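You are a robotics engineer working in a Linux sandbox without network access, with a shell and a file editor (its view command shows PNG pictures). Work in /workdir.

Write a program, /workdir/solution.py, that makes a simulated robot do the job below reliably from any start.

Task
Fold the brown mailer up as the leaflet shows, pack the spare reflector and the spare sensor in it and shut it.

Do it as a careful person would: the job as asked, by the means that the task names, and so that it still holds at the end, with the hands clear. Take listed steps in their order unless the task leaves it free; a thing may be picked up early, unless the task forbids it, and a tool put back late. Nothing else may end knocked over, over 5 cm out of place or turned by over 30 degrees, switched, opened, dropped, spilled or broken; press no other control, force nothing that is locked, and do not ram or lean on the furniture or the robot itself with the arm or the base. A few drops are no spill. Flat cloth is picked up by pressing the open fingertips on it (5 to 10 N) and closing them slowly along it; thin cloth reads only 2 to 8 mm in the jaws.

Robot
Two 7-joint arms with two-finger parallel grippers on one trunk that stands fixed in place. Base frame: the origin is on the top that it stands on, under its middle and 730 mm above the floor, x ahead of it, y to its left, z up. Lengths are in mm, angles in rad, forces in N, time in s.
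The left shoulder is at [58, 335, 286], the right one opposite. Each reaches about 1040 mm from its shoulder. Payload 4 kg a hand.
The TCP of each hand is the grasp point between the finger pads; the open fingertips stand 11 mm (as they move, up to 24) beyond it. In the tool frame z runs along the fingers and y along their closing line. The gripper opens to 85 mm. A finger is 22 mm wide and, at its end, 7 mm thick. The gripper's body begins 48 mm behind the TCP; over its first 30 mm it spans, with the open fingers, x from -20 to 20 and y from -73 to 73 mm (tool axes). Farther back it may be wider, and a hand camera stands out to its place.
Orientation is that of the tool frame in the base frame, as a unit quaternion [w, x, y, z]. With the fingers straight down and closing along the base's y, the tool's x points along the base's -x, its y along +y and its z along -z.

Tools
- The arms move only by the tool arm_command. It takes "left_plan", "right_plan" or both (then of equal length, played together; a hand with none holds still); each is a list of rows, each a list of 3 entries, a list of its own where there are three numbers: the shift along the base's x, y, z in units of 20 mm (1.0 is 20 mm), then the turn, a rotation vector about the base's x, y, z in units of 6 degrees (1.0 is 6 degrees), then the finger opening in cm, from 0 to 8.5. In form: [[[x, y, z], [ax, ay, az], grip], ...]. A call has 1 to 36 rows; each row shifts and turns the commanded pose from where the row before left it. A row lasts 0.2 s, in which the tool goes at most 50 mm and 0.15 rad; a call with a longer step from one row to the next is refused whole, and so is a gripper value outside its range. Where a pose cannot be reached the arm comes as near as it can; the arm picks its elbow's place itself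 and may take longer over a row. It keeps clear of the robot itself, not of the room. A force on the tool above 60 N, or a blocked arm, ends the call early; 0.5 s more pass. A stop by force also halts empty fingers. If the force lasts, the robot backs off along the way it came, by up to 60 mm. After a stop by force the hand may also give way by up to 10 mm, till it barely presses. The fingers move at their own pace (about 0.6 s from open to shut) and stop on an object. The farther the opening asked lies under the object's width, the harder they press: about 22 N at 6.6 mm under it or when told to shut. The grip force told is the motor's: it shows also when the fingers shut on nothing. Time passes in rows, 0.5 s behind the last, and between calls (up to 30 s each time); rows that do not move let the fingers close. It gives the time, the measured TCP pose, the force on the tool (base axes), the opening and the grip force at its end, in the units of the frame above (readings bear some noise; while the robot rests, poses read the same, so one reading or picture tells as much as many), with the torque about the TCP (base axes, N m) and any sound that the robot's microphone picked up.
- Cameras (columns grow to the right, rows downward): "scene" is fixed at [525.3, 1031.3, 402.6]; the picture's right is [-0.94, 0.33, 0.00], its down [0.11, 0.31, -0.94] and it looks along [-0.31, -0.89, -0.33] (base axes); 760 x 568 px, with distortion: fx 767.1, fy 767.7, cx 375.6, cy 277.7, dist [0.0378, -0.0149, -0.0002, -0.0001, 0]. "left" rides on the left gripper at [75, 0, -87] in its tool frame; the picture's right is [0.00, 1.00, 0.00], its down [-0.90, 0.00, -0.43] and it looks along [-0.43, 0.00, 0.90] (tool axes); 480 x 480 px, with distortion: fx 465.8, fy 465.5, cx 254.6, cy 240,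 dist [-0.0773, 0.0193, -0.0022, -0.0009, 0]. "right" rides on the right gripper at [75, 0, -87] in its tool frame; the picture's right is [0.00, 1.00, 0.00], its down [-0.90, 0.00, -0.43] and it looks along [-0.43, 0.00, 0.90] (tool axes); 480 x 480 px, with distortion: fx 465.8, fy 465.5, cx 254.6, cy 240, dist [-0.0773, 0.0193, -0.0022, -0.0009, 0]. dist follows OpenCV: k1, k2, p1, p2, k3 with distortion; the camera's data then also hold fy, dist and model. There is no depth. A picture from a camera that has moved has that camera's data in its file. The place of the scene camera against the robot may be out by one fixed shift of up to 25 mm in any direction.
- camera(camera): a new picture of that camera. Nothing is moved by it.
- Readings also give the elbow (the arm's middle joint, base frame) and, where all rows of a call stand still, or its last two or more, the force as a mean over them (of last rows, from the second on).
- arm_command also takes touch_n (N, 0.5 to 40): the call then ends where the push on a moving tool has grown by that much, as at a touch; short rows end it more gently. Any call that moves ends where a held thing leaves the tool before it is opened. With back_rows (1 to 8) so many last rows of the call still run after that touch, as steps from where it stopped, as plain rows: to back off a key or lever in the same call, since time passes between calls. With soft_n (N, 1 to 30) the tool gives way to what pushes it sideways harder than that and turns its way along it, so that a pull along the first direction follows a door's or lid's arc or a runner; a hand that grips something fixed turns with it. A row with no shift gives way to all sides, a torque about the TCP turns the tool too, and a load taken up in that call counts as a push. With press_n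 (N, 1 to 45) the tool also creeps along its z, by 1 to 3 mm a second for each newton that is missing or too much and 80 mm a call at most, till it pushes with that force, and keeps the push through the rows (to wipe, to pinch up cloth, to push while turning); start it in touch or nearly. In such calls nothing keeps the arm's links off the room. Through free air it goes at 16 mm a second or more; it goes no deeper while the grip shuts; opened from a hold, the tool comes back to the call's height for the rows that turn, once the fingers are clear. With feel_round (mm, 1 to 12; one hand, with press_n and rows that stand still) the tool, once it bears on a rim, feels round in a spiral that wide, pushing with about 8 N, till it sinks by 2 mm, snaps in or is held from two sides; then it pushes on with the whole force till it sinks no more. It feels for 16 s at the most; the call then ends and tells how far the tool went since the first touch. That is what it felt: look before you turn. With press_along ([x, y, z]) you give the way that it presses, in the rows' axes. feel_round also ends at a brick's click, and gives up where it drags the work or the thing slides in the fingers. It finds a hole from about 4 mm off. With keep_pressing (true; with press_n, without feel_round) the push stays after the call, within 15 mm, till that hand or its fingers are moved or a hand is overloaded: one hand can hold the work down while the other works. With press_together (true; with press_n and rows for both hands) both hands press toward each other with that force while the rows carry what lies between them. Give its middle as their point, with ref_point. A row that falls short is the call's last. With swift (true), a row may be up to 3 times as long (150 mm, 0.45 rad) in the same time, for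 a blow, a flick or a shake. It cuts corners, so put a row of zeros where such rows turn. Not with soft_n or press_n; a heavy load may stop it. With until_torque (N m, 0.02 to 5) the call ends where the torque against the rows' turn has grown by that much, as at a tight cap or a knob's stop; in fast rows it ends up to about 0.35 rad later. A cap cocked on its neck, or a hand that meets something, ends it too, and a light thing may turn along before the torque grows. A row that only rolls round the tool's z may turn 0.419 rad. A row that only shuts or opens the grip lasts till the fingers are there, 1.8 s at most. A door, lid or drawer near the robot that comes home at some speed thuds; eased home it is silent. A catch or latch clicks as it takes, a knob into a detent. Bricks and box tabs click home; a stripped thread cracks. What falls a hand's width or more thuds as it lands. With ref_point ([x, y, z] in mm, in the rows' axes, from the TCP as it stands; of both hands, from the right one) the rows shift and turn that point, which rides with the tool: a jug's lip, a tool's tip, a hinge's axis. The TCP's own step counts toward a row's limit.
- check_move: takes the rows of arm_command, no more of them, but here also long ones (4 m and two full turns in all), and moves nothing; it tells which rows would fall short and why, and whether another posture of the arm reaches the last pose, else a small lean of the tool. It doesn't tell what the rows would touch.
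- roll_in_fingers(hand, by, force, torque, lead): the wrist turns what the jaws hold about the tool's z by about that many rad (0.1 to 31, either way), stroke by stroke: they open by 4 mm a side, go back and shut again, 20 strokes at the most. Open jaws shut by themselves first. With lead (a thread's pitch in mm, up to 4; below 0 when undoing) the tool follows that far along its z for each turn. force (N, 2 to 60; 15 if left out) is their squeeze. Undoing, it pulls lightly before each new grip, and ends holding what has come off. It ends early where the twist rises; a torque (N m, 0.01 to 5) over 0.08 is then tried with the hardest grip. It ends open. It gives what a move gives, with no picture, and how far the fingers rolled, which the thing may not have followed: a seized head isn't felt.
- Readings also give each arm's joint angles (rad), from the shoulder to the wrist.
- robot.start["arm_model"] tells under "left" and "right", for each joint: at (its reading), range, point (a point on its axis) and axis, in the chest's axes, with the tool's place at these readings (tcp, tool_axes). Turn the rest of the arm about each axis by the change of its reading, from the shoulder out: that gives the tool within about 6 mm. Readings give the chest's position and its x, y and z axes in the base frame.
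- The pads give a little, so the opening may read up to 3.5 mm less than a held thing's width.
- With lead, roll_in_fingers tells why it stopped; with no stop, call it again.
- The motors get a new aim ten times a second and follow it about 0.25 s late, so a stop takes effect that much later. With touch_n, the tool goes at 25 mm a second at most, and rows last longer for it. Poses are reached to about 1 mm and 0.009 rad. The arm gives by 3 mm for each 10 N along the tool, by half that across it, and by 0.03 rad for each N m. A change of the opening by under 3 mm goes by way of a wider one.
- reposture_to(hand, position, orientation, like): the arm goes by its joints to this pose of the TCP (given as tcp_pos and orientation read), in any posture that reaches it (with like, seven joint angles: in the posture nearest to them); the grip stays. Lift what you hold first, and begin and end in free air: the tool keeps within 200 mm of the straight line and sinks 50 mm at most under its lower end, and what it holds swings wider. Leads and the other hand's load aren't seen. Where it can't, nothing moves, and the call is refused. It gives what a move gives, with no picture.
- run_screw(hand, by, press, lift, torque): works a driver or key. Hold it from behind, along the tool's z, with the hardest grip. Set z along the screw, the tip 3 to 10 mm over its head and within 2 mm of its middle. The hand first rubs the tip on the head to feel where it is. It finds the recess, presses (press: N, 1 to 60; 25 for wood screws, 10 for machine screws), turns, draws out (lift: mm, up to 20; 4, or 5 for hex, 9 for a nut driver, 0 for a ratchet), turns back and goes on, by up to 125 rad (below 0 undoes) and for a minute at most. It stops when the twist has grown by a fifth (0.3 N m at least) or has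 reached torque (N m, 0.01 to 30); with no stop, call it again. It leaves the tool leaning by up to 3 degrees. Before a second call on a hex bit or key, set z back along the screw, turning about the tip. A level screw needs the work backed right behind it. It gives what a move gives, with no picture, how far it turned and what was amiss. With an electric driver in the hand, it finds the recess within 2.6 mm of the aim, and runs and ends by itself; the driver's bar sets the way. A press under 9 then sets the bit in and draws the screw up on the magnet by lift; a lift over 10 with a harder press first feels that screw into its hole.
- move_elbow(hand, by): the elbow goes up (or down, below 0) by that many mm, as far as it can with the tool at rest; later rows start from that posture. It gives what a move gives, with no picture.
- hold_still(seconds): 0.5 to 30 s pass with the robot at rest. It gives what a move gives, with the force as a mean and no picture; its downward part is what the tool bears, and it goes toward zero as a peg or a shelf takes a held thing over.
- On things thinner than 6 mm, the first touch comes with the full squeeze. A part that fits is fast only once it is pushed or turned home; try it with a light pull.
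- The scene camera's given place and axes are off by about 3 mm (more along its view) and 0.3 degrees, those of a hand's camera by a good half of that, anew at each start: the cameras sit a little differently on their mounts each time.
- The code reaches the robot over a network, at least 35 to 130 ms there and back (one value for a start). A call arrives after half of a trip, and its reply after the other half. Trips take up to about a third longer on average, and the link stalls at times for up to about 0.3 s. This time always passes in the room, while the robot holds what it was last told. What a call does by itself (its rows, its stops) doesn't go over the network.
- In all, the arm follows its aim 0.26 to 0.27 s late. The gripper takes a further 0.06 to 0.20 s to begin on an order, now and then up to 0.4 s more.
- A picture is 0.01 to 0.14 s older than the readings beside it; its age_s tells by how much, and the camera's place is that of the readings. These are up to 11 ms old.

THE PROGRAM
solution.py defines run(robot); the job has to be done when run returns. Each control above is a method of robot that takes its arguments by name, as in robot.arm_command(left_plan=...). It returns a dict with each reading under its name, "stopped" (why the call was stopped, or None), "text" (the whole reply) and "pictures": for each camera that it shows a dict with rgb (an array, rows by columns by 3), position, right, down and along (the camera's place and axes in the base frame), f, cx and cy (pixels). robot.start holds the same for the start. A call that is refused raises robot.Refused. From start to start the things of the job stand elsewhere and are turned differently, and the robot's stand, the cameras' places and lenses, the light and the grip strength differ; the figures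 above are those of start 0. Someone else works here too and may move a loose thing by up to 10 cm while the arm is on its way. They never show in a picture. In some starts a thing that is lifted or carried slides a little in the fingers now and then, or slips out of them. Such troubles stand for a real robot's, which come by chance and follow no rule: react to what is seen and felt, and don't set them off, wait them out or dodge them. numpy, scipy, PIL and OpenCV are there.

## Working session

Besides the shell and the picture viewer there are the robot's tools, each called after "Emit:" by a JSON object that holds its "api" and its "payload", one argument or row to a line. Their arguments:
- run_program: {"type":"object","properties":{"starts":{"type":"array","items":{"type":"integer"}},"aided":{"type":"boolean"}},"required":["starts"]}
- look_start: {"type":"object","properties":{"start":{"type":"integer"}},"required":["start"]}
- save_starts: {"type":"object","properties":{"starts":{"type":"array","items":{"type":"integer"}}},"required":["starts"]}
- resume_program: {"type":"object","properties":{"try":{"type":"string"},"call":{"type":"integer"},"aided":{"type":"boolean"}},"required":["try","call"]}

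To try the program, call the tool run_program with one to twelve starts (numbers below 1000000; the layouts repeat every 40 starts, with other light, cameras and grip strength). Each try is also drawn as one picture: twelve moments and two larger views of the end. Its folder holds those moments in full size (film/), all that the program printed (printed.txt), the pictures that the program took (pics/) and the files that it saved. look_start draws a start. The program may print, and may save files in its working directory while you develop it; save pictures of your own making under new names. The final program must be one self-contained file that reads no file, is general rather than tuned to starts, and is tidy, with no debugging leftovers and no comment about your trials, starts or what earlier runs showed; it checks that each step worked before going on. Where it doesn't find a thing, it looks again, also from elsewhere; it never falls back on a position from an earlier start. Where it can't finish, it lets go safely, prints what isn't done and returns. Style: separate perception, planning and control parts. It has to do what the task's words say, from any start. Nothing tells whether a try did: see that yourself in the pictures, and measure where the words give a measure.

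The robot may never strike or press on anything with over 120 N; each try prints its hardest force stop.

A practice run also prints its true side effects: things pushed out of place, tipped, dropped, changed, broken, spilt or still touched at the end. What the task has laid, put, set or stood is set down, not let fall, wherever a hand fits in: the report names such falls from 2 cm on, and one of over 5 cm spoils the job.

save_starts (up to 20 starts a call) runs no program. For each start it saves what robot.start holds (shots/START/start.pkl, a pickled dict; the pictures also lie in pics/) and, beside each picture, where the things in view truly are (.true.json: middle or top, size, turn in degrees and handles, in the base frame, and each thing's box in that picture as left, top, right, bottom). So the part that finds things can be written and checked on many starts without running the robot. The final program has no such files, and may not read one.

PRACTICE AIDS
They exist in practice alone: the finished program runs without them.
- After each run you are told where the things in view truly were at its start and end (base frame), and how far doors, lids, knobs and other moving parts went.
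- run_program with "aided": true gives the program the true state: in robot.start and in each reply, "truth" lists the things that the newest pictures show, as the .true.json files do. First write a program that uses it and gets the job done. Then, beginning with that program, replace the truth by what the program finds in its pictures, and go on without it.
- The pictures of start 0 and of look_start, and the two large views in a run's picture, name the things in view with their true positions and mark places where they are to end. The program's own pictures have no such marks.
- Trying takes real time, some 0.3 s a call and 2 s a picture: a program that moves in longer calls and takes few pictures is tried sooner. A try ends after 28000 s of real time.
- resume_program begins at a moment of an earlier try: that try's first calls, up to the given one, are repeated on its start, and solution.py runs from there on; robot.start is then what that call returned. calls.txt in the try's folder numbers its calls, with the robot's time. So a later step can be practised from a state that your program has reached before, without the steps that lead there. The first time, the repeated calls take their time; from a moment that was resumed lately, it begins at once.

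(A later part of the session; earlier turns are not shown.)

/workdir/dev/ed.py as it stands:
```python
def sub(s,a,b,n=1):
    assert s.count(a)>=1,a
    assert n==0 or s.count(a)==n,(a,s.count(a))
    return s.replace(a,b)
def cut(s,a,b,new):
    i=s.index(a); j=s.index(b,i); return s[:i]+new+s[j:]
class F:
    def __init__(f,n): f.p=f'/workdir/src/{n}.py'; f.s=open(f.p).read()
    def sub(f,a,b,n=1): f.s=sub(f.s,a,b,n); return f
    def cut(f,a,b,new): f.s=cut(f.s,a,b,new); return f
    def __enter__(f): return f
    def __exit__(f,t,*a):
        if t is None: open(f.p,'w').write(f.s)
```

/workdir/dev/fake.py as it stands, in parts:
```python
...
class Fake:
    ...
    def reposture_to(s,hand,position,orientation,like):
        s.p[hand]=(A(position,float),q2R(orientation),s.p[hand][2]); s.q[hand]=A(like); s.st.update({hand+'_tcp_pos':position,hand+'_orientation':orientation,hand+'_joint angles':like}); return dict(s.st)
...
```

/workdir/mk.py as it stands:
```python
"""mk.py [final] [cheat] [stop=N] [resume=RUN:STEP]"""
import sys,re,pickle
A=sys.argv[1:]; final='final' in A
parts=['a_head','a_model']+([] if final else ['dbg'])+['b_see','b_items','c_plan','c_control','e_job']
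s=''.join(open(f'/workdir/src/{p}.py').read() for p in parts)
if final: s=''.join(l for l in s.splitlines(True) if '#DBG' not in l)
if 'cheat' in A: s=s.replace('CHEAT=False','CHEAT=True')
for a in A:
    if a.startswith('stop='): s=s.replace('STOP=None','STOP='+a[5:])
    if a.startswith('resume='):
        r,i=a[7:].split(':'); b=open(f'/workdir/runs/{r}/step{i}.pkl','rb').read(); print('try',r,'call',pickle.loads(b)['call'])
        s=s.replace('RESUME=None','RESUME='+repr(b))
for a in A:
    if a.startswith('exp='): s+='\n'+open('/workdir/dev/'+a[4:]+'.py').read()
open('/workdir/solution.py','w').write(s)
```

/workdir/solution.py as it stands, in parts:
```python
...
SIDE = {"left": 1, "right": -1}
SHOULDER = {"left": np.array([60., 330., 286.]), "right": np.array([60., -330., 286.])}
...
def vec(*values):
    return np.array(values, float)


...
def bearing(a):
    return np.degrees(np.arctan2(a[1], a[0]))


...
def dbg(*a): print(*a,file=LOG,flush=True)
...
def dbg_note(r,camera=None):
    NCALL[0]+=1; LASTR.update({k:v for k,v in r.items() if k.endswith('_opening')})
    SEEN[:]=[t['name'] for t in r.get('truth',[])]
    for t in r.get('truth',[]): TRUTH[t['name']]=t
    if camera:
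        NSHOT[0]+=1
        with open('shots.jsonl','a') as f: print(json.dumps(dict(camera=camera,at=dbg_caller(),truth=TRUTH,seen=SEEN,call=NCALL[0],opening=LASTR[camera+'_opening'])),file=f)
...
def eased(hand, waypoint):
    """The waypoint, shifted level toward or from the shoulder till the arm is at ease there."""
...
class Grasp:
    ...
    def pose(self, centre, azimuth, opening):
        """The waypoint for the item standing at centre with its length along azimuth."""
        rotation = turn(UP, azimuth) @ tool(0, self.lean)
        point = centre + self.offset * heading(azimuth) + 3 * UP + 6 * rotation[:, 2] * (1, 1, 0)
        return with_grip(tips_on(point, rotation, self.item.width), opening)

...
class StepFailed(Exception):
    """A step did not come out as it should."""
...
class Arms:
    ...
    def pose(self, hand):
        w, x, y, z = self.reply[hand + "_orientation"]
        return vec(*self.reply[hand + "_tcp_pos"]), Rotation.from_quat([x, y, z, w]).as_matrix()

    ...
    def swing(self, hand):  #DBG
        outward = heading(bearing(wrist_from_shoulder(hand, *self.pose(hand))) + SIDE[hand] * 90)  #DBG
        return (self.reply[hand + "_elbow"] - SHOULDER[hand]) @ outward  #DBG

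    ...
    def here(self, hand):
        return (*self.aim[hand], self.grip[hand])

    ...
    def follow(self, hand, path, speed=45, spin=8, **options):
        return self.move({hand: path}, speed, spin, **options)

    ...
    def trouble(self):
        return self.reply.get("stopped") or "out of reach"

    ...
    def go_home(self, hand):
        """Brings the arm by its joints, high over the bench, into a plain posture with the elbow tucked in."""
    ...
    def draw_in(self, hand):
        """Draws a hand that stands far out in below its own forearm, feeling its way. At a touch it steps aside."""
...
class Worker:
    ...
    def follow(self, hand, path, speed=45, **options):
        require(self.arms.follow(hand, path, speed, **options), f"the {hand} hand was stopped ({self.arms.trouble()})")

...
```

```bash
cd /workdir; ls pics | head -40
```

```text
a.png
b.png
mont0.png
mont12.png
mont24.png
mont36.png
```

```bash
cd /workdir && python3 - <<'EOF'
import sys; sys.path.insert(0,'dev')
from ed import F
with F('c_control') as f:
    f.cut('''    def go_home(self, hand):''','''    def draw_in(self''','''    def go_home(self, hand):
        """Brings the arm by its joints, high over the bench, into a plain posture with the elbow tucked in."""
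        position, rotation, opening = self.here(hand)
        lifted = eased(hand, (vec(*position[:2], max(position[2], 330)), rotation, opening))
        if not self.follow(hand, [lifted]) and self.reply["stopped"]:
            raise StepFailed(f"the {hand} hand cannot rise ({self.trouble()})")
        for home in (self.homes[hand], self.homes[hand] + vec(-60, SIDE[hand] * 80, 120)):
            first_joint = self.HOME[0] - SIDE[hand] * np.radians(bearing(home - SHOULDER[hand]))
            with suppress(self.robot.Refused):
                self.reply = self.robot.reposture_to(hand=hand, position=home.tolist(), orientation=[0, 1, 0, 0],
                                                     like=[float(first_joint), *self.HOME[1:]])
                dbg_note(self.reply); dbg("REPOSTURE", hand, self.pose(hand)[0], "sw%.0f" % self.swing(hand), self.reply["stopped"])  #DBG
                self.aim[hand] = self.pose(hand)
                return

''')
EOF
python3 mk.py final; wc -l solution.py; awk 'length>120{print NR": "length": "$0}' solution.py; python3 -m pyflakes solution.py 2>&1 | head; python3 - <<'EOF'
import ast,re,collections
s=open('/workdir/solution.py').read(); t=ast.parse(s)
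names=[n.name for n in ast.walk(t) if isinstance(n,(ast.FunctionDef,ast.ClassDef))]
names+=[x.id for n in t.body if isinstance(n,ast.Assign) for x in ast.walk(n.targets[0]) if isinstance(x,ast.Name)]
names+=[a.asname or a.name for n in t.body if isinstance(n,(ast.Import,ast.ImportFrom)) for a in n.names]
print('once:',[n for n in names if len(re.findall(r'\b'+re.escape(n)+r'\b',s))<2])
for f in ast.walk(t):
    if isinstance(f,ast.FunctionDef):
        st={x.id for x in ast.walk(f) if isinstance(x,ast.Name) and isinstance(x.ctx,ast.Store)}|{a.arg for a in f.args.args}
        ld={x.id for x in ast.walk(f) if isinstance(x,ast.Name) and isinstance(x.ctx,ast.Load)}
        u=st-ld-{'_','self'}
        if u: print(f.name,u)
print([ (f.name,f.end_lineno-f.lineno) for f in ast.walk(t) if isinstance(f,ast.FunctionDef) and f.end_lineno-f.lineno>26])
print('no doc:',[f.name for f in ast.walk(t) if isinstance(f,(ast.FunctionDef,ast.ClassDef)) and not ast.get_docstring(f) and f.end_lineno-f.lineno>5])
EOF
grep -n "dbg\|DBG\|open(\|truth" solution.py
```

```text
1868 solution.py
113: 122:     pad = ((11, half, tip), (11, half + 8, tip), (8, half + 14, tip - 6), (11, half, tip - 40), (13, half + 21, tip - 40))
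114: 121:     links = ((18, half - 2, tip - 40), (16, half + 24, tip - 38), (16, half + 40, tip - 52), (20, 8, -55), (20, 70, -55))
472: 124:             score += view.line_evidence[cv2.morphologyEx(labels, cv2.MORPH_GRADIENT, np.ones((3, 3))) > 0].sum() * pixel / 8
629: 130:         if np.linalg.norm(wrist_from_shoulder(hand, point, rotation)) > FARTHEST or wrist_bend(hand, point, rotation) > MOST_BEND:
644: 123:         point, rotation = vec(*(p0 + k * (p1 - p0))[:2], height), turn(lean0 + k * (lean1 - lean0)) @ tool(az0 + k * twist)
717: 126:                       "tuck": (min(245, self.wall - 395), -140), "shut": (min(190, self.wall - 460), min(corner - 180, -160))}
823: 123:     path = [tips_at(crease.at(angle, 38), rotation, opening) for angle, opening in ((48, 60), (58, 40), (66, 20), (70, 0))]
838: 121:     long = ((0, -3, -22), (0, -10, -14), (0, -10, -2), (10, 10, 9), (20, 10, 10), (32, 10, 13), (45, 9, 16), (57, 7, 18),
840: 124:     return [[crease.beside(rotation, 63 * cos(angle) + 11 - bite, 63 * sin(angle) - under) for angle, bite, under in stroke]
850: 128:     for side, u, azimuth, lean in product((1, -1) if site.lead > 0 else (-1,), (40, 10, -40, 70, -70), (-90, 90), (0, -10, 10)):
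897: 129:     swept.append([flat[-2].point(u, v, 0) for u, v in ((268, -20), (268, 45), (195, 120), (-195, 120), (-268, 45), (-268, -20))])
940: 142:         if abs(aside) + abs(skew) > spare + 12 or not all(within_reach(hand, pose) for pose in (pick, grasp.hover(), shifted(pick, 35 * UP))):
982: 127:     return all(within_reach(hand, pose) for pose in way) and all(gap(hand_balls(pose), obstacles) > 4 for pose in sampled(way))
1136: 121:             return self.move({hand: path + path[-1:] * 3 for hand, path in self.routes(goals, height).items()}, spin=8.4)
1361: 133:         ground = self.site.bench & (BENCH.fill([other.outline(25) for other in self.items.values() if other.name != item.name]) == 0)
1407: 124:         require(self.arms.feel(hand, 36 * grasp.pick()[1][:, 2], 6) > 33, f"the fingers touched something above the {name}")
1519: 127:         path = [tips_at(crease.at(angle, 32), rotation, opening) for angle, opening in ((42, 76), (62, 44), (78, 20), (90, 0))]
1570: 123:         self.follow(hand, [pose] * 3 + [(pose[0] + 35 * UP - 22 * self.mailer.v, turn(self.mailer.u, -8) @ pose[1], None)])
1600: 123:             self.follow(hand, crease.sweep(rotation, (160, 140, 120, 100, 85), 46) + [crease.beside(rotation, 36, 46)], 10)
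1620: 121:         require(self.arms.move({hand: [pose] + still(4, 0) for hand, pose in poses.items()}, 15), "an ear is in the way")
1668: 124:         self.follow(hand, [wall.on_inner_panel(*state) for state in ((75, 7, 52, 36), (60, 4, 40, 36), (52, 2, 36, 34))], 8)
1669: 122:         self.follow(hand, [wall.on_inner_panel(*state) for state in ((58, 3, 40, 20), (66, 4, 44, 8), (80, 4, 44, 7))], 6)
1824: 130:         self.follow(steering, [shifted(self.arms.here(steering), 10 * UP - 25 * mailer.v), (mailer.point(0, -90, 150), ahead, 0)])
python3.13: No module named pyflakes
once: ['run', '__getitem__']
[('match_edges', 29), ('refine_mailer', 31), ('transfer', 35), ('fetch_blank', 32), ('raise_back_wall', 31), ('shut_lid', 29)]
no doc: ['run', '__init__', 'set_gain', 'apply', '__init__', '__init__', 'survey', 'pack', 'close_second_side']
```

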